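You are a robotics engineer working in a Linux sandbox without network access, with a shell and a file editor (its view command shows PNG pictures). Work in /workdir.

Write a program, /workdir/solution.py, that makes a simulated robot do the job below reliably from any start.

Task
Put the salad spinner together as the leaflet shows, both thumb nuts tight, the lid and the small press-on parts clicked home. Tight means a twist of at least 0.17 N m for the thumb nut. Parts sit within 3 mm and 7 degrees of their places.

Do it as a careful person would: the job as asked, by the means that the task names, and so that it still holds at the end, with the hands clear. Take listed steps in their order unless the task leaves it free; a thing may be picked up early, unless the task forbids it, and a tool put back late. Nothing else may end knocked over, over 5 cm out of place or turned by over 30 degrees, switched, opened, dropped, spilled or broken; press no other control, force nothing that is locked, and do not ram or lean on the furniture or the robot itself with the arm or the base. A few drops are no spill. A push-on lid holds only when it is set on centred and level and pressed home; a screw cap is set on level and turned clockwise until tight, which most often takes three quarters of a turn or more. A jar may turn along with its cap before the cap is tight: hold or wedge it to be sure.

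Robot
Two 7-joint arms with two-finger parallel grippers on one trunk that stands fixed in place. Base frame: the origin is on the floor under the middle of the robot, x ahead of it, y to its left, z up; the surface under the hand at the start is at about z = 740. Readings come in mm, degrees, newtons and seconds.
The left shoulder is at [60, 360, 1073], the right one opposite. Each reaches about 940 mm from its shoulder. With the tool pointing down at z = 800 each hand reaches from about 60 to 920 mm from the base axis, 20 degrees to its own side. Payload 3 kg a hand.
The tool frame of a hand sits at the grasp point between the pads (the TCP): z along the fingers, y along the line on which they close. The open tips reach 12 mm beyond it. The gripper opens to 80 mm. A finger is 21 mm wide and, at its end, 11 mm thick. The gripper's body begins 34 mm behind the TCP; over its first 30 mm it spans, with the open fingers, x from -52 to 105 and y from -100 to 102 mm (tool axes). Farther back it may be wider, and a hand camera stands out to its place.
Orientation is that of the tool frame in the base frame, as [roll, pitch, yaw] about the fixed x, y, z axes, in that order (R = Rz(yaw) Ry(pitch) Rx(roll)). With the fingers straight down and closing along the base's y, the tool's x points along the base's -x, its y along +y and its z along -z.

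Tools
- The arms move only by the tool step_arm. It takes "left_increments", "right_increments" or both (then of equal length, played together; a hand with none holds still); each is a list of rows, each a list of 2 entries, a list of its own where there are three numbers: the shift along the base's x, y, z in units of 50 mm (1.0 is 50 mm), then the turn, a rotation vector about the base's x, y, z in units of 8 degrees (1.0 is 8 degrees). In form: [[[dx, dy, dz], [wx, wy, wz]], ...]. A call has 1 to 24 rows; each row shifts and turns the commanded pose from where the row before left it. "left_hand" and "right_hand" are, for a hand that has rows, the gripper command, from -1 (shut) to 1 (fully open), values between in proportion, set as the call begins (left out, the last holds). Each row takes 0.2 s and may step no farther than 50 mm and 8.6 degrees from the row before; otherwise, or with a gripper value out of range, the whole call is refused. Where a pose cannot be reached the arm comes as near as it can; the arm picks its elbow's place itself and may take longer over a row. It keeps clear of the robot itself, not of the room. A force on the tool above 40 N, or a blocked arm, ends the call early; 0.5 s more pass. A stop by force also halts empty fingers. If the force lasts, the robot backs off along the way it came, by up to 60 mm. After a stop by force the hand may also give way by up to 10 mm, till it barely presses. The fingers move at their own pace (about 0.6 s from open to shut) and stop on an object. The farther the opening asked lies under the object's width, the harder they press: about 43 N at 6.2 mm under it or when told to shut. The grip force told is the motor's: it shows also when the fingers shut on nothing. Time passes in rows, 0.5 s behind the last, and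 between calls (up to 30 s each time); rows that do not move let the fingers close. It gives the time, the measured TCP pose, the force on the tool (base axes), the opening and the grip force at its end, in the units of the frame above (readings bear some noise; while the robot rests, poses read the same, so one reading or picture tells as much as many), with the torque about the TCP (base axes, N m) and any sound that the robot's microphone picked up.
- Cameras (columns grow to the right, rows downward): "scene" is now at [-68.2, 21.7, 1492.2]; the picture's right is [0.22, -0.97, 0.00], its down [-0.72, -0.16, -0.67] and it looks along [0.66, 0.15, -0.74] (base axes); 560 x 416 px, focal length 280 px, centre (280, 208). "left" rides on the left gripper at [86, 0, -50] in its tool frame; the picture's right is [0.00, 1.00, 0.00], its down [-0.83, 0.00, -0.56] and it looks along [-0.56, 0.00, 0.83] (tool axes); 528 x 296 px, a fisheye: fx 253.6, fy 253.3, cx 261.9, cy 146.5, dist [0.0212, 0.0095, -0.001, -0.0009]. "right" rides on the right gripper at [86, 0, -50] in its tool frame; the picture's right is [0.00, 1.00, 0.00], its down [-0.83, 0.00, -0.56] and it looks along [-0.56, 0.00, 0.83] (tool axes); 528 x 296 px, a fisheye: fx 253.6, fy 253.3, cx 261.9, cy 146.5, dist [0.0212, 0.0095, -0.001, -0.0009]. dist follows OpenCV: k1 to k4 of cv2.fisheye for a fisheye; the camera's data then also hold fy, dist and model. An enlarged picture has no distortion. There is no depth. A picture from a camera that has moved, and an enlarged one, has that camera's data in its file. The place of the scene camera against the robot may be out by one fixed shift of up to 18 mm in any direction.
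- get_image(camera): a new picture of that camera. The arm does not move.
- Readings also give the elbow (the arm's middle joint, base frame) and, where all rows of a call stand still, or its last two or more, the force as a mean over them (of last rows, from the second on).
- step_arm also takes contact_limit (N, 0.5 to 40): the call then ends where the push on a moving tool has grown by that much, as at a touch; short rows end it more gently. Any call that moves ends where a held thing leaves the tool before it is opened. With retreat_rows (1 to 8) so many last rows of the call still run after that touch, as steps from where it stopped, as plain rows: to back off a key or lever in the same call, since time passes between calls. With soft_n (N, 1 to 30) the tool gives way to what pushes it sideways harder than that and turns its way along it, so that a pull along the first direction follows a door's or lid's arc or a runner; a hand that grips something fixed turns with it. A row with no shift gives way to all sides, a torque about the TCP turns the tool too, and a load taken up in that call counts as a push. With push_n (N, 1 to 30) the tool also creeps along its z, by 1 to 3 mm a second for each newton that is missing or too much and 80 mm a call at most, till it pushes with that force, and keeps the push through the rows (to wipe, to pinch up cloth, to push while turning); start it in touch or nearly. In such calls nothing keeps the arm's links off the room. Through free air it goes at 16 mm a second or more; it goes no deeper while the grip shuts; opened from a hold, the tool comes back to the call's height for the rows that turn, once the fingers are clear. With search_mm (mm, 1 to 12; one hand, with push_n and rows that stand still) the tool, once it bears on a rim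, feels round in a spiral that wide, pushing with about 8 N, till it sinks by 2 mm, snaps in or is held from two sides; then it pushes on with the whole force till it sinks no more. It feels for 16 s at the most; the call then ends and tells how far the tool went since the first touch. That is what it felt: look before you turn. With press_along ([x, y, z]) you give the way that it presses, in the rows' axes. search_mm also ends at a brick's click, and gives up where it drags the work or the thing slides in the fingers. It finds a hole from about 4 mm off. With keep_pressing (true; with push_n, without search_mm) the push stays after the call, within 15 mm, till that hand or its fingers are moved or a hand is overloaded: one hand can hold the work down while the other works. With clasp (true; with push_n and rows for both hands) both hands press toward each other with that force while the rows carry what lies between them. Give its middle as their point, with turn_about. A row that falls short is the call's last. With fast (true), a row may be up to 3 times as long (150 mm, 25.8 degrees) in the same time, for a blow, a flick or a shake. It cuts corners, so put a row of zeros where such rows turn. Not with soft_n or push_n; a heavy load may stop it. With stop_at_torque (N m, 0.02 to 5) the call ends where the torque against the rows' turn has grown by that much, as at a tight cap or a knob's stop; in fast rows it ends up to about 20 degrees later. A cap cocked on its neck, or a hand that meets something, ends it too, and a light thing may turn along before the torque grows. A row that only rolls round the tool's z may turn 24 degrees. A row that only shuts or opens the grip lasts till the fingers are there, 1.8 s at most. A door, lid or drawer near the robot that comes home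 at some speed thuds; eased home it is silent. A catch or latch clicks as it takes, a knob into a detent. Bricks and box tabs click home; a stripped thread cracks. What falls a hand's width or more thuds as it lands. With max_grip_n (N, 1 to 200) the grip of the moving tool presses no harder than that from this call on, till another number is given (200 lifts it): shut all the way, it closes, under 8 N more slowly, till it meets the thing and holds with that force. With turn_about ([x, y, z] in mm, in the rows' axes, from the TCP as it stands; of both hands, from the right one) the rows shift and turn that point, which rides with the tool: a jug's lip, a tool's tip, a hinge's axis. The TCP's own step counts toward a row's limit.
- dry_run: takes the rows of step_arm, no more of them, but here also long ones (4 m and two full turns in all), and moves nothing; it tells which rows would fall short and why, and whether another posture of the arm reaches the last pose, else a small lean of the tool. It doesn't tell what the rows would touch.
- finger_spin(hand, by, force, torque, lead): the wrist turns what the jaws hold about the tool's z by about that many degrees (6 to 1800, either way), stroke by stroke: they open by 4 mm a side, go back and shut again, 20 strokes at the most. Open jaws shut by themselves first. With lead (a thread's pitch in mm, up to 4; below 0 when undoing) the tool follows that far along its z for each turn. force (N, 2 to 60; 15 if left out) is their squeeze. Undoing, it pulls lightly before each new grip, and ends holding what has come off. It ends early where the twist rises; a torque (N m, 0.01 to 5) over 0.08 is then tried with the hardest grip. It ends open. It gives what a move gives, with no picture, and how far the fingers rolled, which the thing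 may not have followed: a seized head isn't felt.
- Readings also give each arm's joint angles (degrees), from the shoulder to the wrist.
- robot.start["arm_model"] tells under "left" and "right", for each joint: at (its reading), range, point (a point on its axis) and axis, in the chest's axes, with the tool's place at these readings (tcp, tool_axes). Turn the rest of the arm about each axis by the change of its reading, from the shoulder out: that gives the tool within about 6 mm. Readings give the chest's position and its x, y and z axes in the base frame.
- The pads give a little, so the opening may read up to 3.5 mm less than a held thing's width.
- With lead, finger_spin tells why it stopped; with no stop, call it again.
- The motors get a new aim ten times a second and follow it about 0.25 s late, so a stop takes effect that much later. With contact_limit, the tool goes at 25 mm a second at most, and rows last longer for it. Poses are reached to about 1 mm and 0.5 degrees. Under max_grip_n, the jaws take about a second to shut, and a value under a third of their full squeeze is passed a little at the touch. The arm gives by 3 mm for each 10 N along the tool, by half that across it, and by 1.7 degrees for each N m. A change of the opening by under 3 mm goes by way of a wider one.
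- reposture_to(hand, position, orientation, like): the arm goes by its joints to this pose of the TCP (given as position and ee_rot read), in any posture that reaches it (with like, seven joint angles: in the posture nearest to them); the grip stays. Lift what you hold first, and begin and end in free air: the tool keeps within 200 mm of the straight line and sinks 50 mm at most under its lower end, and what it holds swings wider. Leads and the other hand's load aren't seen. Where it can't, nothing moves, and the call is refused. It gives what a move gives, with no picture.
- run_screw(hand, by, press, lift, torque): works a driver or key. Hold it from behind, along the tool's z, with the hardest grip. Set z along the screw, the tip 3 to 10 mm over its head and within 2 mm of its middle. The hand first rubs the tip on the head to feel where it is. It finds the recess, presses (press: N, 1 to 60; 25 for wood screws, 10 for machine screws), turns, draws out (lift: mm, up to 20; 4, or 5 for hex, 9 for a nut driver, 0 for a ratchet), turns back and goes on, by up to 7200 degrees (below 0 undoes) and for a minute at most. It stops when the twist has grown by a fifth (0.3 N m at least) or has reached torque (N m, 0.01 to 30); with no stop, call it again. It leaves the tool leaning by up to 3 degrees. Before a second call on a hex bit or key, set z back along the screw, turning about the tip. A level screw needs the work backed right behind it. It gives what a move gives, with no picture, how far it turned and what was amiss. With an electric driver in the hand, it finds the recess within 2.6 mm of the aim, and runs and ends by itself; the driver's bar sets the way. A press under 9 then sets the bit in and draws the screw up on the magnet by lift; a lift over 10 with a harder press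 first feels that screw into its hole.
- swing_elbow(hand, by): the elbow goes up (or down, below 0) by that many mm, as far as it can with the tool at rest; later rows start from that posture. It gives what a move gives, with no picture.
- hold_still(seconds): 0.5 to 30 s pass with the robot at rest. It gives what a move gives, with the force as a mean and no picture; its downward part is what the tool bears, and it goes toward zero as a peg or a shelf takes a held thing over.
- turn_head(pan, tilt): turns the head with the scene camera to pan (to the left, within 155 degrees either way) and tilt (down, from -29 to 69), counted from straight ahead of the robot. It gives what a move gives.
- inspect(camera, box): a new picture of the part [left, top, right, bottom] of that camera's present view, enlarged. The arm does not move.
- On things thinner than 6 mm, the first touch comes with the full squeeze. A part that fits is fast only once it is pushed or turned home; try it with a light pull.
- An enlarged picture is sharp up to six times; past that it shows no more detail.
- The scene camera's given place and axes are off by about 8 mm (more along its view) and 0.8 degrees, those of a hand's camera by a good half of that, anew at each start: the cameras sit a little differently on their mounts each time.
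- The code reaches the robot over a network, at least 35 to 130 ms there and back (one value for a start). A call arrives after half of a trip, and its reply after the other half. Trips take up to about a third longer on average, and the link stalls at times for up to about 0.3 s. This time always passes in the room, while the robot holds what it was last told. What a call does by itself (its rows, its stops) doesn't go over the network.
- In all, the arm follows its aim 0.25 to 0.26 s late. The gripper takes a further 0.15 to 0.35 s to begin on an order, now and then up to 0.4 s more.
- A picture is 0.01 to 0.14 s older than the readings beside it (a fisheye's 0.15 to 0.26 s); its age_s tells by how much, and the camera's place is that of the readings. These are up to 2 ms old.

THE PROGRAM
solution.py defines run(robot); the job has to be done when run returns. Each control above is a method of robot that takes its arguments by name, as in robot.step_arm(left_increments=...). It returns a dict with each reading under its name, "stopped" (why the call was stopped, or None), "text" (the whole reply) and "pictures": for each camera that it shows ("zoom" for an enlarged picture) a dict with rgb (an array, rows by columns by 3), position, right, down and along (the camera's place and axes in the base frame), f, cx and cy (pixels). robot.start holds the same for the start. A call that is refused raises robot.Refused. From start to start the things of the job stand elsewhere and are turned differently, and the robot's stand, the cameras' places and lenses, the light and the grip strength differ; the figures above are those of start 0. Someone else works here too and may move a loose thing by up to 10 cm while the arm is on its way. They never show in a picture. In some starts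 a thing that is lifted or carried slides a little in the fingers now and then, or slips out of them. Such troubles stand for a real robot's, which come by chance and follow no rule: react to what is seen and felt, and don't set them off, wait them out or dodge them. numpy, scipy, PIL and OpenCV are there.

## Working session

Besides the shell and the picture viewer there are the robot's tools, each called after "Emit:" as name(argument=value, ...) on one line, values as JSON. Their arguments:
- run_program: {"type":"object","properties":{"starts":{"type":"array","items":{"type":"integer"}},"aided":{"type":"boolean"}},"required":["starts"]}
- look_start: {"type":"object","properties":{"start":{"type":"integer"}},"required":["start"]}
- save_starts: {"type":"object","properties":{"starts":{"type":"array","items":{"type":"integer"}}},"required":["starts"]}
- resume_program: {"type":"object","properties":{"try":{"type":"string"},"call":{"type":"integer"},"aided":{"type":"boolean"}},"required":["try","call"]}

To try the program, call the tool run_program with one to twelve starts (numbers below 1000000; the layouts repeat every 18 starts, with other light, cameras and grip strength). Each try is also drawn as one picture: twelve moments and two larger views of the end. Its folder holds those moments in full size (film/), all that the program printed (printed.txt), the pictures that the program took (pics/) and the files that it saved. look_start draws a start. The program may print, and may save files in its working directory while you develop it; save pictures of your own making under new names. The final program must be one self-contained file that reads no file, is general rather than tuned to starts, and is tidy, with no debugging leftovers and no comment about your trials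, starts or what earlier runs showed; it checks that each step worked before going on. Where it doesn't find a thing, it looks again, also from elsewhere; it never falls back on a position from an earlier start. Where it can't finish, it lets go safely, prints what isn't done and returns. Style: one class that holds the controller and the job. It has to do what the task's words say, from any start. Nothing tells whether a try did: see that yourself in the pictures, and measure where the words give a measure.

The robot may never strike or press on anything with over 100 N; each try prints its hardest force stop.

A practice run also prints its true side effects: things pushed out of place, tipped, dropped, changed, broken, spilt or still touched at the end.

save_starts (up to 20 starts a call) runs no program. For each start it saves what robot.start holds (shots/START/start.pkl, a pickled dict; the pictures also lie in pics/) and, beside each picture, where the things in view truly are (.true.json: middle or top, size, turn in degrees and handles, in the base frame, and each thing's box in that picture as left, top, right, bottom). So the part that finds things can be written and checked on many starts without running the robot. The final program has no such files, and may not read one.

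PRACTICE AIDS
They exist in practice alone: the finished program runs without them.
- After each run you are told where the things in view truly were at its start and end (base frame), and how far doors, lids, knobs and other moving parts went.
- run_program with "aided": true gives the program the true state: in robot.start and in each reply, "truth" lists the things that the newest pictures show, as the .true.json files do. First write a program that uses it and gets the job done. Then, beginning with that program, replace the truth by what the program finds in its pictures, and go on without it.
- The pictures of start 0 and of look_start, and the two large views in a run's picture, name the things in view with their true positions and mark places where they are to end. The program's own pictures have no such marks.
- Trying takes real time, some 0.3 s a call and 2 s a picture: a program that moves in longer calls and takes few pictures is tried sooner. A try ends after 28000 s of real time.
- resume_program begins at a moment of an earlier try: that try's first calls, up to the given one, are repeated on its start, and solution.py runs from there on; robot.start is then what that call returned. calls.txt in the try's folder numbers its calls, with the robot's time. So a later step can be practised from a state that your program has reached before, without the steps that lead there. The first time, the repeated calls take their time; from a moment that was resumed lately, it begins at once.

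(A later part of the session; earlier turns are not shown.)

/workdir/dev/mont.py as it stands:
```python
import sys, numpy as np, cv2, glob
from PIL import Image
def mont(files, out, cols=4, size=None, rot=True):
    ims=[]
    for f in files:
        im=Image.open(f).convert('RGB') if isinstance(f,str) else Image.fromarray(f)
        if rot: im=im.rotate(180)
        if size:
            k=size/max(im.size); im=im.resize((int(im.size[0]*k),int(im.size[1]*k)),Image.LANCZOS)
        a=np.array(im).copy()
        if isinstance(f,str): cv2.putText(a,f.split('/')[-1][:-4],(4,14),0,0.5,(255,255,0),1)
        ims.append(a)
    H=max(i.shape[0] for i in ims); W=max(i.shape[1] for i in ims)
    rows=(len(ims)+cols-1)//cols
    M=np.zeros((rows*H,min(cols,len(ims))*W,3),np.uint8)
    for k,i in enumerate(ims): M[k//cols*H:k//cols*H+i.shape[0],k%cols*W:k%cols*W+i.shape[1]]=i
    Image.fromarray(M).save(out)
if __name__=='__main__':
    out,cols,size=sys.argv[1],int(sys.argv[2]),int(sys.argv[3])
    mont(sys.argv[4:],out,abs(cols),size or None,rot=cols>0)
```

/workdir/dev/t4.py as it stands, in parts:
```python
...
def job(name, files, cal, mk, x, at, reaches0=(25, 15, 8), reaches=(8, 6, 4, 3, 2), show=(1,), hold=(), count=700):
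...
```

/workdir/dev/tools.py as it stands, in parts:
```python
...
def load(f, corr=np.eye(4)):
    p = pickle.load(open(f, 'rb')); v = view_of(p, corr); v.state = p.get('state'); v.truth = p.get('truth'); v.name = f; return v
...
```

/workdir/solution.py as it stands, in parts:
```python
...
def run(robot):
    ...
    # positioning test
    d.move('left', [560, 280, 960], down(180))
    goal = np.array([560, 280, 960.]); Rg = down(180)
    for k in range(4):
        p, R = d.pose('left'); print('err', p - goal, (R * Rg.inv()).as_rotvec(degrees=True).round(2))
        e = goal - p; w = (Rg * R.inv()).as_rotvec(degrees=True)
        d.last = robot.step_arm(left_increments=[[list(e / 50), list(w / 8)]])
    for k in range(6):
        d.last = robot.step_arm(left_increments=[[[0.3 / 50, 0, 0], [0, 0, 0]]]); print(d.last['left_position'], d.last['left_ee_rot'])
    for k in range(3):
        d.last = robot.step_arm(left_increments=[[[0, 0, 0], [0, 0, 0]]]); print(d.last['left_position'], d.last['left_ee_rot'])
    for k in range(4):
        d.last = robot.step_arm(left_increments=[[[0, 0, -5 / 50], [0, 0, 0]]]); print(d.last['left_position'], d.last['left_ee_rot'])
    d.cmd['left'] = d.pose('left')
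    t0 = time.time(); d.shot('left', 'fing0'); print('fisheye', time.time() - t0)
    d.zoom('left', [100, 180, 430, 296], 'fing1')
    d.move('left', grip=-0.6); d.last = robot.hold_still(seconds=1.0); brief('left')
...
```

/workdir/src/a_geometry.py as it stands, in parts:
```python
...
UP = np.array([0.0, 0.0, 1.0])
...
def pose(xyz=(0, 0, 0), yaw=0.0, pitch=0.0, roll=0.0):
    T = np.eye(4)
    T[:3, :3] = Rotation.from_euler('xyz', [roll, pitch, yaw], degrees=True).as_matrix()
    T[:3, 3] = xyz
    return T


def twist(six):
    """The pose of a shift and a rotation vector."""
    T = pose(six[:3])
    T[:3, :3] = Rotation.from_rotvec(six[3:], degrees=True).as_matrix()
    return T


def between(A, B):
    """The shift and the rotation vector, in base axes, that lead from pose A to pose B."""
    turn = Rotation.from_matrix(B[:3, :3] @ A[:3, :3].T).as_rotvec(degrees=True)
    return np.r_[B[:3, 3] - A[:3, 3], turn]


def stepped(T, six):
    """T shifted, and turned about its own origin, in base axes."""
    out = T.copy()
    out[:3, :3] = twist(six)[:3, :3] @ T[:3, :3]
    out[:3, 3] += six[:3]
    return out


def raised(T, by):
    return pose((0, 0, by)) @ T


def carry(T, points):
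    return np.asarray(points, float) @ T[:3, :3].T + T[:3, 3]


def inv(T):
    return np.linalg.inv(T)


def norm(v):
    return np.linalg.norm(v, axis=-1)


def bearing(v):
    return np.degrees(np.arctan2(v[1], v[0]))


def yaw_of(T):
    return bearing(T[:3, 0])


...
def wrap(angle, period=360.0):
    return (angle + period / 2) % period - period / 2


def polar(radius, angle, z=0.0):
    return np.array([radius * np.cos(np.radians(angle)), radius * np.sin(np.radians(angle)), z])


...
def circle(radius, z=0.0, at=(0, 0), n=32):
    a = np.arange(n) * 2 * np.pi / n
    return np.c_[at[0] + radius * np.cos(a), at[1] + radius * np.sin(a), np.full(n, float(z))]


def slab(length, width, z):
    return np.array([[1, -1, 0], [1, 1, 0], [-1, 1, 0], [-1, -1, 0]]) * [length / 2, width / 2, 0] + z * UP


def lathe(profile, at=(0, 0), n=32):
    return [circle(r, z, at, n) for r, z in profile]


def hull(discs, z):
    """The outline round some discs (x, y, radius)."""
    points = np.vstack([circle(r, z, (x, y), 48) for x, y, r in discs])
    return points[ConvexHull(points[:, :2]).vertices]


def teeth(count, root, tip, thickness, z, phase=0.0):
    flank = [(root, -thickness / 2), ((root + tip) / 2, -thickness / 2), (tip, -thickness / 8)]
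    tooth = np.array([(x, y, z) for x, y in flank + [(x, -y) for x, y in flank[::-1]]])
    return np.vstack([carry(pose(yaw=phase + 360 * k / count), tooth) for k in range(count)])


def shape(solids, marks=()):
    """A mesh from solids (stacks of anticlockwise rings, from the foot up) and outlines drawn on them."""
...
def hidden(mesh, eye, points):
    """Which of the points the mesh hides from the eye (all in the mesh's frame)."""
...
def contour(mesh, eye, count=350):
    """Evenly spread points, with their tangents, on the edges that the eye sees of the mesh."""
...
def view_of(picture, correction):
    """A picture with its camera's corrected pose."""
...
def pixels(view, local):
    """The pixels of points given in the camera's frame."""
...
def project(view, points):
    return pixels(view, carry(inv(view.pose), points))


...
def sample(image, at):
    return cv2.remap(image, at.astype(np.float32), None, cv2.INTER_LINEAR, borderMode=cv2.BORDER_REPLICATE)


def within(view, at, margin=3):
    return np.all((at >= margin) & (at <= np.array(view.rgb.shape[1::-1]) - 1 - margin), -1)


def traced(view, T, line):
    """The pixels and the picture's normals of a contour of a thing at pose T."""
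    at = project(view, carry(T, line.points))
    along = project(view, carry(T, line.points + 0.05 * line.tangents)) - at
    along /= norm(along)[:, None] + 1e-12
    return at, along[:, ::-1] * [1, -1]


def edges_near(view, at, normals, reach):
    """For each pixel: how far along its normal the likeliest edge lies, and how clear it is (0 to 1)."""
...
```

View /workdir/v/m.png

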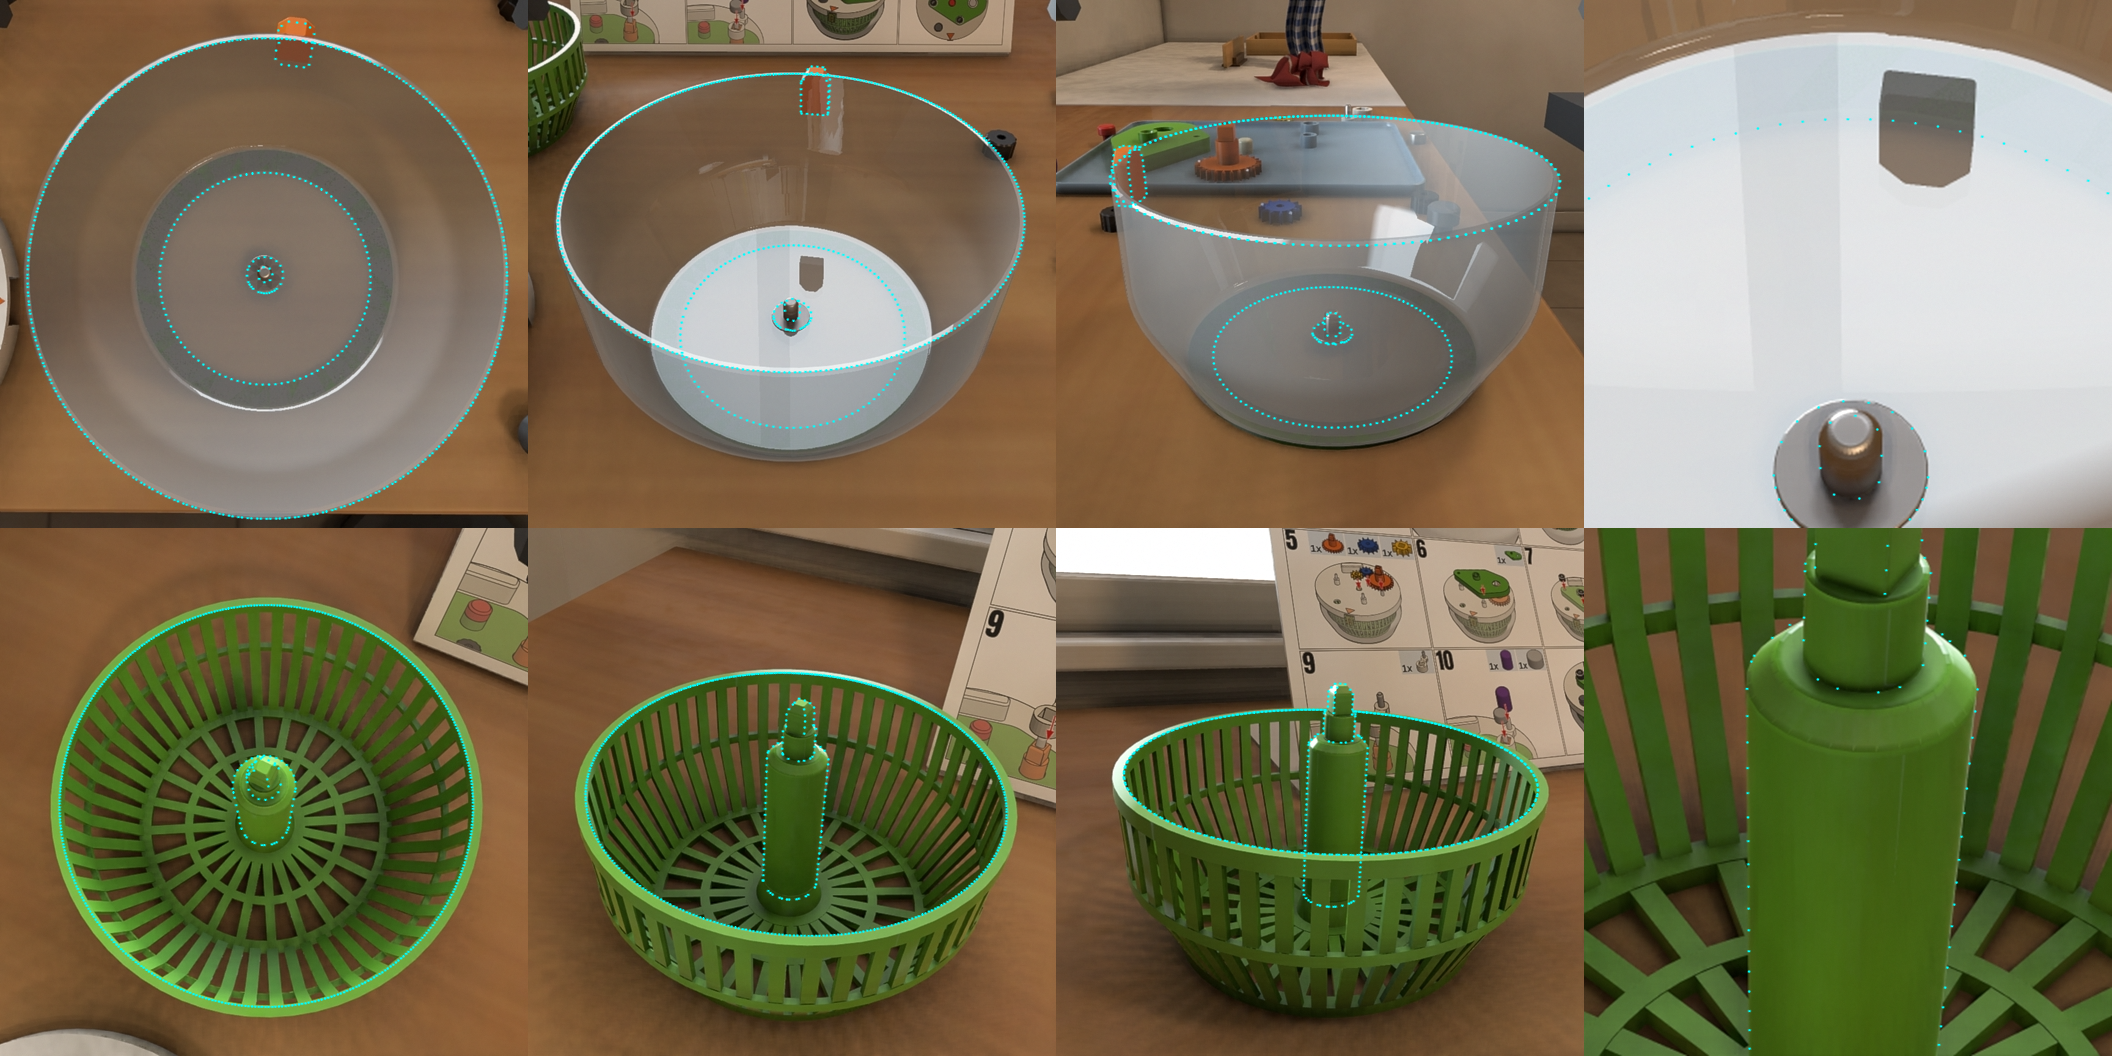

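```bash
cd /workdir/dev; cat > t5.py <<'EOF'
from t4 import *
ims = []
for i in (0, 1, 2):
    v = load(R5 + f'hand{i}.pkl', CR); s = v.state
    T = pose(s['left_position'], *s['left_ee_rot'][::-1])
    k = 2
    im = cv2.resize(v.rgb[::-1, ::-1], None, fx=k, fy=k, interpolation=cv2.INTER_CUBIC).copy()
    def dot(p, c, txt=None):
        u = ((527 - project(v, carry(T, p)) + .5) * k).astype(int); cv2.circle(im, tuple(u), 2, c, -1)
        if txt: cv2.putText(im, txt, tuple(u + [4, 3]), 0, .4, c, 1)
    for z in range(-90, 21, 10):
        if i != 1:
            for y in (-100, 100): dot([0, y, z], (0, 255, 255), str(z))
            dot([0, 0, z], (255, 255, 0))
        else:
            for x in (-30, 0, 30): dot([x, 100, z], (0, 255, 255), str(z) if x == 0 else None)
            for x in (70, 105): dot([x, 0, z], (255, 0, 255), str(z))
    ims.append(im[180:820, 100:820])
mont(ims, '/workdir/v/m.png', 3, rot=False)
def small(x): return shape([lathe([(x['r'], 0), (x['r'], x['h'] - x['f']), (x['r'] - .3 * x['f'], x['h'] - .3 * x['f']), (x['r'] - x['f'], x['h'])])])
def stem(x): return shape([lathe([(x['r0'] - 1, 0), (x['r0'], 1), (x['r0'], x['h0']), (x['r'], x['h0']), (x['r'], x['h'] - x['f']), (x['r'] - x['f'], x['h'])])])
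job('bush', R5 + 'bush?.pkl', CR, small, dict(r=7.5, h=16, f=2.5), (653, -65, 744, 0), show=(0, 1))
job('cap', R5 + 'cap?.pkl', CR, small, dict(r=9.5, h=13, f=2), (455, -128, 740, 0), show=(0, 1))
job('stop', R5 + 'stop?.pkl', CR, stem, dict(r=12, h=22, f=2, r0=7.5, h0=9), (478, 144, 740, 0), show=(0, 1))
job('button', R5 + 'button?.pkl', CR, stem, dict(r=10, h=23, f=2, r0=6.5, h0=12), (821, -114, 740, 0), show=(0, 1))
job('nut', R5 + 'nut?.pkl', CR, lambda x: shape([lathe([(x['r'], 0), (x['r'], x['h'] - 1), (x['r'] - .7, x['h'])])], [circle(x['ri'], x['h'])]), dict(r=10.5, h=14, ri=3.3), (483, 96, 740, 0), show=(0, 1))
def gear(n, x, extra=(), marks=()):
    return shape([[teeth(n, x['root'], x['tip'], x['t'], 0, x.get('ph', 0)), teeth(n, x['root'], x['tip'], x['t'], x['h1'], x.get('ph', 0))], lathe([(x['root'] + .1, 0), (x['root'] + .1, x['h'])], n=48), *extra], marks)
job('idler', R5 + 'idler?.pkl', CR, lambda x: gear(12, x, marks=[circle(x['ri'], x['h'])]), dict(root=11.8, tip=17.2, t=2.6, h1=9, h=10, ri=3.3), (601, 114, 740, 67), show=(0, 1))
job('small', R5 + 'small?.pkl', CR, lambda x: gear(10, x, marks=[slab(x['s'], x['s'], x['h'])]), dict(root=9.3, tip=14.7, t=2.6, h1=9, h=10, s=9, ph=0), (623, -221, 740, -13), show=(0, 1))
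job('large', R5 + 'large?.pkl', CR, lambda x: gear(24, x, [lathe([(x['hr'], x['h']), (x['hr'], x['hh'])]), [slab(s, s, z) for s, z in [(x['s'], x['hh']), (x['s'], x['s1']), (x['st'], x['s2'])]]], [circle(x['ri'], x['s2'])]), dict(root=26.8, tip=32.2, t=2.6, h1=9, h=10, s=15, ph=0, hr=10.5, hh=32, s1=45, st=11, s2=48, ri=4.5), (660, 6, 744, -90), show=(0, 1), count=1200)
def crank(x):
    return shape([lathe([(x['R'], 0), (x['R'], x['H'])]), [slab(x['L'] - 16, x['w'], z) + [x['L'] / 2 + 2, 0, 0] for z in (0, x['ah'])], lathe([(x['r'], 0), (x['r'], x['h'])], (x['L'], 0)), lathe([(x['pr'], x['h']), (x['pr'], x['ph'] - 1.2), (x['pr'] - 1, x['ph'])], (x['L'], 0))], [slab(x['s'], x['s'], x['H'])])
c = np.array([523, -245]) - 15.5 * np.array([np.cos(np.radians(53)), np.sin(np.radians(53))]) + [0, 0]
job('crank', R5 + 'crank?.pkl', CR, crank, dict(R=14, H=15, L=36, w=12, ah=8, r=8.5, h=9, pr=3.5, ph=27, s=15), (*c, 740, 53), show=(0, 1))
mont(out, '/workdir/v/m2.png', 6, 340)
EOF
python3 t5.py
```

```text
bush: median |r| 0.30 inl 0.82 r=8.01 h=15.36 f=2.02 x0_=653.83 y0_=-65.94 x1_=653.81 y1_=-64.61 yaw=0.80(±0.5)
cap: median |r| 0.62 inl 0.57 r=10.00 h=14.00 f=3.17 x0_=454.63 y0_=-129.65 x1_=453.44 y1_=-129.55 yaw=-2.23(±0.8)
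stop: median |r| 0.28 inl 0.79 r=11.92 h=21.97 f=1.75 r0=7.34 h0=9.01 x0_=477.09 y0_=143.77 x1_=479.20 y1_=143.04 yaw=0.02(±0.5)
button: median |r| 0.38 inl 0.60 r=9.98 h=21.27 f=1.53 r0=6.55 h0=11.32 x0_=822.82 y0_=-114.21 x1_=822.67 y1_=-115.20 yaw=-0.24(±0.7)
nut: median |r| 0.73 inl 0.57 r=10.98 h=14.18 ri=3.32 x0_=481.89 y0_=96.65 x1_=485.27 y1_=95.91 yaw=3.17(±0.8)
idler: median |r| 0.79 inl 0.50 root=11.84 tip=17.19 t=2.17 h1=9.06 h=9.76 ri=3.24 x0_=602.88 y0_=113.50 x1_=600.20 y1_=112.09 yaw=67.05
small: median |r| 0.45 inl 0.70 root=9.32 tip=14.78 t=2.99 h1=8.87 h=9.92 s=8.97 ph=-0.09(±0.3) x0_=623.58 y0_=-220.31 x1_=623.77 y1_=-221.62 yaw=-12.32(±0.3)
large: median |r| 0.37 inl 0.73 root=26.99 tip=32.32 t=2.98 h1=8.69 h=9.95 s=14.76 ph=-0.72(±0.3) hr=10.96 hh=32.24 s1=46.67 st=10.27(±0.3) s2=48.51 ri=4.82 x0_=660.58 y0_=5.53 x1_=660.51 y1_=5.76 yaw=-88.91(±0.3)
crank: median |r| 0.26 inl 0.81 R=14.01 H=15.69 L=36.08 w=14.00 ah=7.72 r=9.04 h=9.12 pr=3.96 ph=26.31 s=15.75 x0_=515.10 y0_=-258.21 x1_=513.21 y1_=-258.92 yaw=53.64
```

View /workdir/v/m.png

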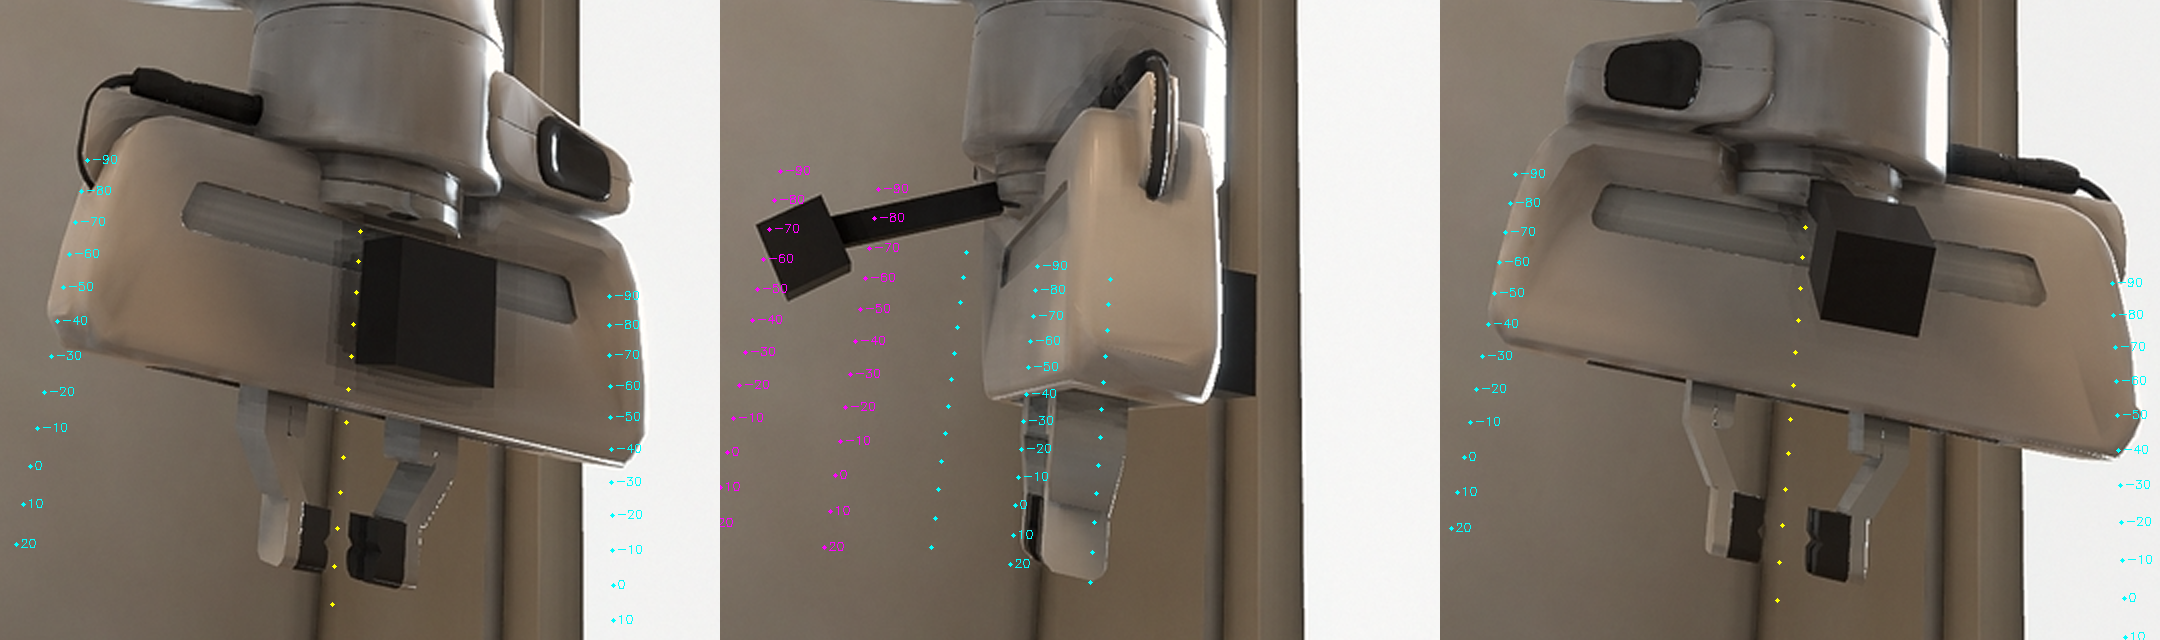

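View /workdir/v/m2.png

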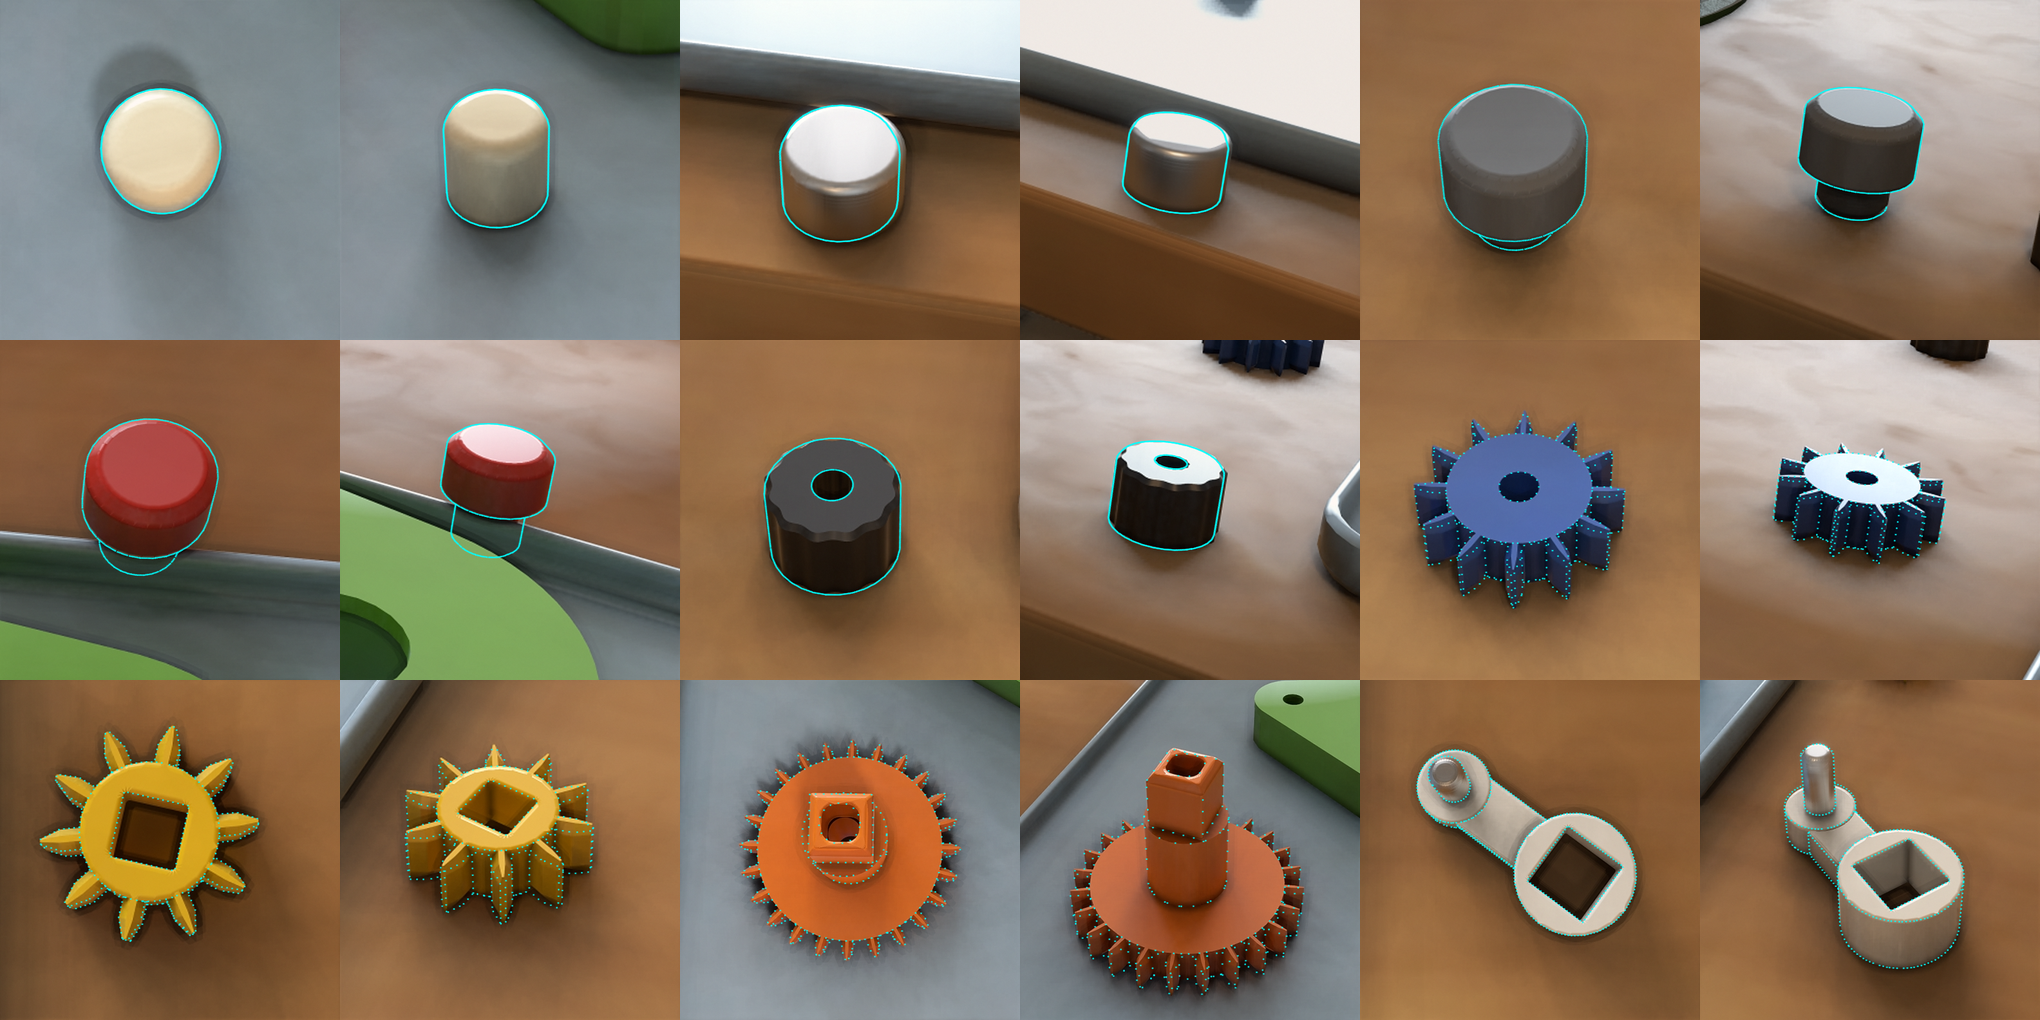

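```bash
cd /workdir
cat >> src/a_geometry.py <<'EOF'


# ---------------------------------------------------------------- fitting shapes to pictures

def visible(view, mesh, T, blinds, count):
    """The contour of a thing at pose T, without what is out of the picture or behind a blind (mesh, pose)."""
    eye = view.pose[:3, 3]
    line = contour(mesh, carry(inv(T), eye), count)
    world = carry(T, line.points)
    keep = within(view, project(view, world))
    for blind, B in blinds:
        keep[keep] = ~hidden(blind, carry(inv(B), eye), carry(inv(B), world[keep]))
    return Record(points=line.points[keep], tangents=line.tangents[keep])


def fit(views, mesh, T, spread, blinds=(), reaches=(9, 5, 3, 2), count=400, mount_spread=None):
    """Move a thing's pose until its contours lie on the pictures' edges.

    spread tells how far each coordinate of the pose (shift and turn, in base axes) may be off.
    With mount_spread the camera's correction is found too. The score is the share of the contour
    that lies on an edge.
    """
    spread = np.r_[spread, mount_spread if mount_spread is not None else np.zeros(6)]
    free = np.flatnonzero(spread)
    stiffness = 1 / spread[free] ** 2
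    x, score, seen = np.zeros(12), 0.0, 0
    for reach in reaches:
        here, marks = stepped(T, x[:6]), []
        for view in views:
            moved = Record(**{**vars(view), 'pose': view.pose @ twist(x[6:])})
            line = visible(moved, mesh, here, blinds, count)
            if len(line.points):
                at, normals = traced(moved, here, line)
                off, clear = edges_near(moved, at, normals, reach)
                marks.append((view, line.points, at + off[:, None] * normals, normals, clear))
        seen = sum(len(m[1]) for m in marks)
        if seen < 20:
            return Record(pose=T, mount=np.eye(4), score=0.0, seen=seen)

        def misses(y):
            thing, mount = stepped(T, y[:6]), twist(y[6:])
            return np.concatenate([np.sum((pixels(v, carry(inv(v.pose @ mount) @ thing, p)) - goal) * n, 1)
                                   for v, p, goal, n, _ in marks])

        clear, miss = np.concatenate([m[4] for m in marks]), misses(x)
        slopes = np.stack([(misses(x + 1e-3 * np.eye(12)[k]) - miss) / 1e-3 for k in free], 1)
        step = np.zeros(len(free))
        for width in (1, 1, 0.6, 0.4, 0.3, 0.25, 0.25, 0.25):
            weight = 0.2 * clear / (1 + ((miss + slopes @ step) / (width * reach + 0.3)) ** 2) ** 2
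            step = np.linalg.solve(slopes.T @ (slopes * weight[:, None]) + np.diag(stiffness),
                                   -slopes.T @ (weight * miss) - stiffness * x[free])
        x[free] += step
        score = float(np.mean(clear * np.exp(-((miss + slopes @ step) / 1.3) ** 2)))
    return Record(pose=stepped(T, x[:6]), mount=twist(x[6:]), score=score, seen=seen)


def edge_directions(view):
    """For each pixel on an edge, twice the edge's direction as a vector."""
    gx, gy = (cv2.Sobel(view.tone, cv2.CV_32F, *d) / 8 for d in ((1, 0), (0, 1)))
    field = np.dstack([np.sum(gx * gx - gy * gy, 2), np.sum(2 * gx * gy, 2)])
    return field / (norm(field)[..., None] + 0.04 ** 2)


def locate(view, mesh, guesses, radius, spread, blinds=(), axes=((1, 0, 0), (0, 1, 0)), keep=4):
    """The best fit of a thing that lies within radius (mm, along two axes) of one of the guessed poses."""
    scale = view.f[0] / norm(guesses[0][:3, 3] - view.pose[:3, 3])
    step = max(radius / 14, 2 / scale)
    field = cv2.GaussianBlur(edge_directions(view), (0, 0), 0.6 * step * scale)
    span = np.arange(-radius, radius + step / 2, step)
    shifts = np.array([(a, b) for a in span for b in span if np.hypot(a, b) <= radius + step]) @ np.array(axes)
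    ranked = []
    for T in guesses:
        line = visible(view, mesh, T, blinds, 200)
        if len(line.points) < 15:
            continue
        nx, ny = traced(view, T, line)[1].T
        at = project(view, carry(T, line.points) + shifts[:, None])
        match = np.sum(sample(field, at) * np.c_[nx * nx - ny * ny, 2 * nx * ny], 2) * within(view, at)
        match = match.mean(1)
        for _ in range(1 + keep // len(guesses)):
            k = np.argmax(match)
            ranked.append((match[k], pose(shifts[k]) @ T))
            match[norm(shifts - shifts[k]) < 2.5 * step] = -1
    ranked.sort(key=lambda r: -r[0])
    first = max(5, min(16, int(1.2 * step * scale) + 2))
    fits = [fit([view], mesh, T, spread, blinds, (first, 6, 4, 2)) for _, T in ranked[:keep]]
    return max(fits, key=lambda f: f.score, default=Record(pose=guesses[0], score=0.0, seen=0))
EOF
cat > src/b_parts.py <<'EOF'


# ---------------------------------------------------------------- the kit (mm; each part's origin is under its axis)

AXLE, IDLER_PIN, DRAIN, STUDS = (58.0, 0.0), (18.1, 20.7), (-35.0, -66.0), ((-52.0, 0.0), (24.0, -46.0))
LID_TOP, COVER_TOP, CRANK_ARM = 17.5, 16.5, 36.0
HANDLE = pose((-30, 60, LID_TOP), 24)
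COVER_DISCS = [(*AXLE, 38), (*IDLER_PIN, 24), (*STUDS[0], 14), (*STUDS[1], 14)]


def rounded(radius, foot, top, fillet):
    return [(radius, foot), (radius, top - fillet), (radius - 0.3 * fillet, top - 0.3 * fillet), (radius - fillet, top)]


def plug(stem, stem_top, head, top):
    return shape([lathe([(stem - 1, 0), (stem, 1), (stem, stem_top), (head, stem_top), (head, top - 1.7),
                         (head - 1.7, top)])])


def gear(count, root, tip, extras=(), marks=()):
    return shape([[teeth(count, root, tip, 2.8, z) for z in (0, 9)], lathe([(root + 0.1, 0), (root + 0.1, 10)], n=48),
                  *extras], marks)


def square_shaft(side, foot, shoulder, tip, top):
    return [slab(s, s, z) for s, z in ((side, foot), (side, shoulder), (tip, top))]


def bowl_shape():
    key = [slab(width, 7.7, z) + [0, -97.7, 0] for width, z in ((15.5, 74), (15.5, 94), (8, 100))]
    return shape([lathe([(10, 7.8), (10, 8.3)]), lathe(rounded(4, 8.3, 18, 1.5)), key],
                 [circle(94, 99.5, n=96), circle(59.6, 1.5, n=64)])


def basket_shape():
    column = [(12, 45), (12, 79.5), (9.5, 82.3), (6.2, 82.3), (6.2, 93), (5.2, 94)]
    return shape([lathe(column), square_shaft(7.8, 93, 101.3, 4.4, 104.3)],
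                 [circle(80.8, 72.2, n=96), circle(84, 72.2, n=96)])


def lid_shape():
    z = LID_TOP
    solids = [lathe([(100.1, 0), (100.1, z)], n=96), lathe(rounded(4, z, z + 58, 1.5), AXLE, 20),
              lathe(rounded(3, z, z + 11, 1.2), IDLER_PIN, 16),
              [carry(HANDLE, hull([(x, y, r) for x in (-21.5, 21.5) for y in (-3, 3)], h))
               for r, h in ((4, 0), (4, 18), (2, 20))]]
    solids += [lathe([(6, z), (6, z + 14), *rounded(3, z + 14, z + 27, 1)], at, 16) for at in STUDS]
    arrow = np.array([(0, -99, z + 0.2), (11, -82.1, z + 0.2), (-11, -82.1, z + 0.2)])
    return shape(solids, [circle(6.6, z), circle(7.7, z, DRAIN), arrow])


def cover_shape():
    z = COVER_TOP
    return shape([[hull(COVER_DISCS, 0), hull(COVER_DISCS, z)], lathe([(10, z), (10, z + 11), (7.1, z + 11), (7.1, z + 1)])],
                 [circle(11.7, z, AXLE)] + [circle(3.6, z, at) for at in STUDS])


def crank_shape():
    end = (CRANK_ARM, 0)
    return shape([lathe([(14, 0), (14, 15.8)]), [slab(22, 14, z) + [20, 0, 0] for z in (0, 7.8)],
                  lathe([(9, 0), (9, 9)], end), lathe(rounded(4, 9, 26.5, 1.3), end, 20)], [slab(15.7, 15.7, 15.8)])


def kind(mesh, period, discs, grip, width, headings=None, grip_at=(0, 0)):
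    """period: the turn after which it looks the same (0: round); discs: (x, y, radius, top) that cover it;
    grip, grip_at: where the TCP holds it; width: what the fingers span; headings: of the tool, if not free."""
    return Record(mesh=mesh, period=period, discs=np.array(discs, float), grip=np.array([*grip_at, grip]), width=width,
                  headings=np.arange(0, 360, 15) if headings is None else np.array(headings),
                  height=mesh.points[:, 2].max())


KINDS = {
    'bowl': kind(bowl_shape(), 360, [(0, 0, 95, 100), (0, -96, 9, 100)], 0, 0),
    'bush': kind(shape([lathe(rounded(8, 0, 15.6, 2))]), 0, [(0, 0, 8, 16)], 23, 16),
    'basket': kind(basket_shape(), 90, [(0, 0, 84, 73), (0, 0, 12, 105)], 78, 24),
    'lid': kind(lid_shape(), 360, [(0, 0, 100, LID_TOP), (*AXLE, 4, 76), (*IDLER_PIN, 3, 29)]
                + [(*at, 6, 45) for at in STUDS] + [(*carry(HANDLE, (x, 0, 0))[:2], 8, 38) for x in range(-18, 19, 9)],
                LID_TOP + 14.5, 14, (24, 204), HANDLE[:2, 3]),
    'large gear': kind(gear(24, 27, 32.3, [lathe([(11, 10), (11, 32.2)]), square_shaft(14.8, 32.2, 46, 11, 48.4)]),
                       90, [(0, 0, 32.5, 10), (0, 0, 11, 48.5)], 32, 22),
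    'idler gear': kind(gear(12, 11.85, 17.2, marks=[circle(3.25, 10)]), 30, [(0, 0, 17.3, 10)], 14.5, 34,
                       np.arange(0, 360, 30)),
    'small gear': kind(gear(10, 9.3, 14.75, marks=[slab(9, 9, 10)]), 180, [(0, 0, 14.8, 10)], 14.5, 29,
                       np.arange(18, 360, 36)),
    'cover': kind(cover_shape(), 360, [(*d, COVER_TOP) for d in COVER_DISCS]
                  + [(x, y, r, COVER_TOP) for x, y, r in ((-26, -1, 21), (-4, -4, 30), (25, -15, 36))] + [(0, 0, 10, 28)],
                  COVER_TOP + 14, 20),
    'nut': kind(shape([lathe([(10.8, 0), (10.8, 13), (10.1, 14)])], [circle(3.3, 14)]), 0, [(0, 0, 11, 14)], 15, 22),
    'stopper': kind(plug(7.3, 9, 12, 22), 0, [(0, 0, 12, 22)], 24, 24),
    'button': kind(plug(6.6, 12, 10, 22.5), 0, [(0, 0, 10, 23)], 26, 20),
    'crank': kind(crank_shape(), 360, [(0, 0, 14, 16), (20, 0, 8, 8), (CRANK_ARM, 0, 9, 9), (CRANK_ARM, 0, 4, 27)],
                  15.5, 28, (0, 15, 30, 150, 165, 180, 195, 210, 330, 345)),
    'grip': kind(shape([lathe(rounded(11, 0, 30, 3))]), 0, [(0, 0, 11, 30)], 22, 22),
    'cap': kind(shape([lathe(rounded(10, 0, 13, 2))]), 0, [(0, 0, 10, 13)], 14.5, 20),
}


# ---------------------------------------------------------------- the robot's hands (tool frame)

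SHOULDERS = {'left': np.array([60, 360, 1073.0]), 'right': np.array([60, -360, 1073.0])}
WRIST_MIDDLE = {'left': 135, 'right': 225}
FINGER = shape([[slab(width, outer - inner, z) + [0, (inner + outer) / 2, 0] for width, inner, outer, z in
                 ((22, 12, 28, -37), (22, 6, 15, -10), (22, -0.3, 15, -9.9), (22, -0.3, 13, 12.3))]])


def tool_pose(at, heading, pitch=0.0):
    """Fingers down, the camera toward heading; a pitch above 0 lowers the camera's side."""
    return pose(at, heading, pitch, 180)


def tool_angles(T):
    return Rotation.from_matrix((T @ pose(roll=180))[:3, :3]).as_euler('ZYX', degrees=True)


def fingers(T, opening):
    return [(FINGER, T @ pose(yaw=side) @ pose((0, opening / 2, 0))) for side in (0, 180)]


def wrist_turn(hand, T):
    """How far the wrist is from the middle of its range at this pose."""
    return wrap(yaw_of(T) - bearing(T[:3, 3] - SHOULDERS[hand]) - WRIST_MIDDLE[hand])


def stretch(hand, T):
    """The distance from the shoulder to the wrist at this pose."""
    back = SHOULDERS[hand] - (T[:3, 3] - 207 * T[:3, 2])
    along = back @ T[:3, 2]
    return np.hypot(along, norm(back - along * T[:3, 2]) - 88)


def reachable(hand, T):
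    return 270 < stretch(hand, T) < 704 and abs(wrist_turn(hand, T)) < 148
EOF
cat > src/c_job.py <<'EOF'


class Setback(Exception):
    """A step did not work."""


class SpinnerJob:
    def __init__(self, robot):
        self.robot, self.now, self.sounds = robot, robot.start, []
        self.correction = {hand: np.eye(4) for hand in SHOULDERS}
        self.lens, self.mount = {}, {}
        for hand in SHOULDERS:
            self.lens[hand] = view_of(robot.start['pictures'][hand], np.eye(4))
            self.mount[hand] = inv(self.tool(hand)) @ self.lens[hand].given

    def call(self, control, **arguments):
        self.now = getattr(self.robot, control)(**arguments)
        return self.now

    def tool(self, hand):
        return pose(self.now[hand + '_position'], *self.now[hand + '_ee_rot'][::-1])

    def opening(self, hand):
        return self.now[hand + '_gripper_width']

    def play(self, hand, steps, opening=None, **options):
        if opening is not None:
            options[hand + '_hand'] = float(np.clip(opening / 40 - 1, -1, 1))
        rows = [[list(map(float, s[:3] / 50)), list(map(float, s[3:] / 8))] for s in np.array(steps, float)]
        for first in range(0, len(rows), 24):
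            if self.call('step_arm', **{hand + '_increments': rows[first:first + 24]}, **options)['stopped']:
                return False
        return True

    def go(self, hand, goal, stride=40.0, rest=0, **options):
        ends = []
        for T in (self.tool(hand), goal):
            heading = bearing(T[:3, 3] - SHOULDERS[hand]) + WRIST_MIDDLE[hand] + wrist_turn(hand, T)
            ends.append(np.r_[T[:3, 3], heading, tool_angles(T)[1:]])
        way = ends[1] - ends[0]
        count = int(max(norm(way[:3]) / stride, norm(way[3:]) / 7.5)) + 1
        poses = [pose(p[:3], *p[3:]) @ pose(roll=180) for p in np.linspace(*ends, count + 1)]
        steps = [between(a, b) for a, b in zip(poses, poses[1:])]
        return self.play(hand, steps + [np.zeros(6)] * rest, **options)

    def settle(self, hand, goal, tolerance=0.3, tries=8):
        for _ in range(tries):
            error = between(self.tool(hand), goal)
            if norm(error[:2]) < tolerance and abs(error[2]) < 3 * tolerance and norm(error[3:]) < 0.6:
                return True
            self.play(hand, [0.8 * error])
        return False

    def shift(self, hand, by, stride=40.0, **options):
        count = int(norm(by) / stride) + 1
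        return self.play(hand, [np.r_[by, 0, 0, 0] / count] * count, **options)

    def squeeze(self, hand, opening, **options):
        self.play(hand, [np.zeros(6)], opening, **options)

    def camera(self, hand, T=None):
        return (self.tool(hand) if T is None else T) @ self.mount[hand] @ self.correction[hand]

    def picture(self, hand, point, size):
        local = carry(inv(self.camera(hand)), point)
        u, v = pixels(self.lens[hand], local)
        half = float(np.clip(self.lens[hand].f[0] * np.arctan(size / 2 / norm(local)), 36, 147))
        rows, columns = self.lens[hand].rgb.shape[:2]
        u, v = np.clip(u, half, columns - half), np.clip(v, half, rows - half)
        reply = self.call('inspect', camera=hand, box=[int(u - half), int(v - half), int(u + half), int(v + half)])
        return view_of(reply['pictures']['zoom'], self.correction[hand])

    def viewpoint(self, hand, point, distance, heading, slant, off=31.0):
        """The tool pose from which the camera sees the point from that side, slanting from the vertical."""
        T = tool_pose((0, 0, 0), heading, slant - off)
        eye = point + polar(distance * np.sin(np.radians(slant)), heading, distance * np.cos(np.radians(slant)))
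        return pose(eye - carry(T, self.mount[hand][:3, 3])) @ T
EOF
cat > dev/build.py <<'EOF'
import sys, glob
src = ''.join(open(f).read() for f in sorted(glob.glob('/workdir/src/[a-z]_*.py')))
extra = ''.join(open('/workdir/dev/' + f).read() for f in sys.argv[1:])
open('/workdir/solution.py', 'w').write(src + extra)
open('/workdir/dev/lib.py', 'w').write(src)
compile(src + extra, 'solution.py', 'exec')
EOF
cat > dev/h.py <<'EOF'

import pickle, time
np.set_printoptions(precision=2, suppress=True, linewidth=200)
TRUE = {'spinner bowl': 'bowl', 'pivot bush': 'bush', 'spinner basket': 'basket', 'spinner lid': 'lid', 'gear cover': 'cover', 'thumb nut': 'nut', 'drain stopper': 'stopper', 'brake button': 'button', 'spinner crank': 'crank', 'spinner grip': 'grip', 'axle cap': 'cap', 'gear tray': 'tray'}
class Dev(SpinnerJob):
    n = 0; verbose = False
    def call(self, control, **a):
        r = super().call(control, **a); self.n += 1
        if control == 'inspect':
            p = dict(r['pictures']['zoom']); p['state'] = {k: v for k, v in r.items() if k not in ('pictures', 'text', 'truth')}; p['truth'] = r.get('truth'); p['hand'] = a['camera']; p['corr'] = self.correction.get(a['camera'])
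            pickle.dump(p, open('p%04d.pkl' % self.n, 'wb'))
        odd = {k: v for k, v in r.items() if not k.startswith(('left', 'right', 'chest', 'head', 'clock', 'text', 'truth', 'pictures')) and v}
        if odd or self.verbose:
            h = a.get('hand') or ('left' if 'left_increments' in a or control != 'step_arm' else 'right')
            self.say(h, '#%d %s' % (self.n, control), odd or '')
        return r
    def say(self, h, tag='', *more):
        L = self.now
        print(tag, L[h + '_position'], L[h + '_ee_rot'], 'F', L[h + '_force'], 'M', L[h + '_moment'], 'w', L[h + '_gripper_width'], L[h + '_finger_force'], *more)
    def true(self, name):
        return [(t['centre'], t['yaw'], t['tilt']) for t in self.now['truth'] if TRUE.get(t['name'], t['name']) == name]
def show(T): return np.r_[T[:3, 3], Rotation.from_matrix(T[:3, :3]).as_euler('ZYX', degrees=True)]
EOF
python3 - <<'EOF'
import pickle, numpy as np
from scipy.spatial.transform import Rotation as R
s = ''
for h in ('left', 'right'):
    T = pickle.load(open(f'/workdir/dev/cal_{h}0.pkl', 'rb')); s += f"'{h}': twist(np.array({[round(float(v),3) for v in np.r_[T[:3,3], R.from_matrix(T[:3,:3]).as_rotvec(degrees=True)]]})), "
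open('/workdir/dev/h.py', 'a').write('CAL0 = {' + s + '}\n')
EOF
cat > dev/e1.py <<'EOF'
def run(robot):
    j = Dev(robot); j.correction = CAL0; h = 'left'
    j.go('right', tool_pose((400, -500, 1050), 180))
    B = pose((561.5, 288.5, 740), 83)
    j.go(h, tool_pose((561.5, 288.5, 900), 150), rest=2, opening=30)
    v = j.picture(h, carry(B, (0, 0, 10)), 45)
    f = locate(v, KINDS['bowl'].mesh, [B], 8, [3, 3, 0, 0, 0, 0]); B = f.pose; print('bowl', show(B), f.score, f.seen)
    j.go(h, tool_pose((*B[:2, 3], 815), 150), rest=2)
    j.verbose = True
    j.shift(h, [0, 0, -40], 2, contact_limit=3)
    j.shift(h, [0, 0, 80]); j.verbose = False
    P = pose((653.8, -65.5, 744)); K = KINDS['bush']
    j.go(h, tool_pose((653.8, -65.5, 900), 150))
    j.go(h, tool_pose((653.8, -65.5, 820), 150), rest=2)
    v = j.picture(h, carry(P, (0, 0, 8)), 45)
    f = locate(v, K.mesh, [P], 8, [3, 3, 0, 0, 0, 0]); P = f.pose; print('bush', show(P), f.score, f.seen)
    G = tool_pose(carry(P, K.grip), 150)
    j.go(h, raised(G, 8)); j.verbose = True
    j.settle(h, G)
    j.picture(h, j.tool(h)[:3, 3] - 12 * UP, 50)
    j.squeeze(h, 0, max_grip_n=15); j.call('hold_still', seconds=1.0)
    held = inv(j.tool(h)) @ P
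    j.picture(h, j.tool(h)[:3, 3] - 12 * UP, 50)
    j.shift(h, [0, 0, 130])
    j.go(h, tool_pose((*B[:2, 3], 900), 150), rest=2)
    j.go(h, tool_pose((*B[:2, 3], 830), 150), rest=2)
    v = j.picture(h, carry(B, (0, 0, 10)), 45)
    f = locate(v, KINDS['bowl'].mesh, [B], 8, [3, 3, 0, 0, 0, 0]); B = f.pose; print('bowl', show(B), f.score, f.seen)
    v = j.picture(h, j.tool(h)[:3, 3] - 12 * UP, 40)
    f = fit([v], K.mesh, j.tool(h) @ held, [1, 1, 1, 3, 3, 0], fingers(j.tool(h), j.opening(h))); print('held', show(held), show(inv(j.tool(h)) @ f.pose), f.score, f.seen)
EOF
python3 dev/build.py h.py e1.py
```

```text
(no output)
```

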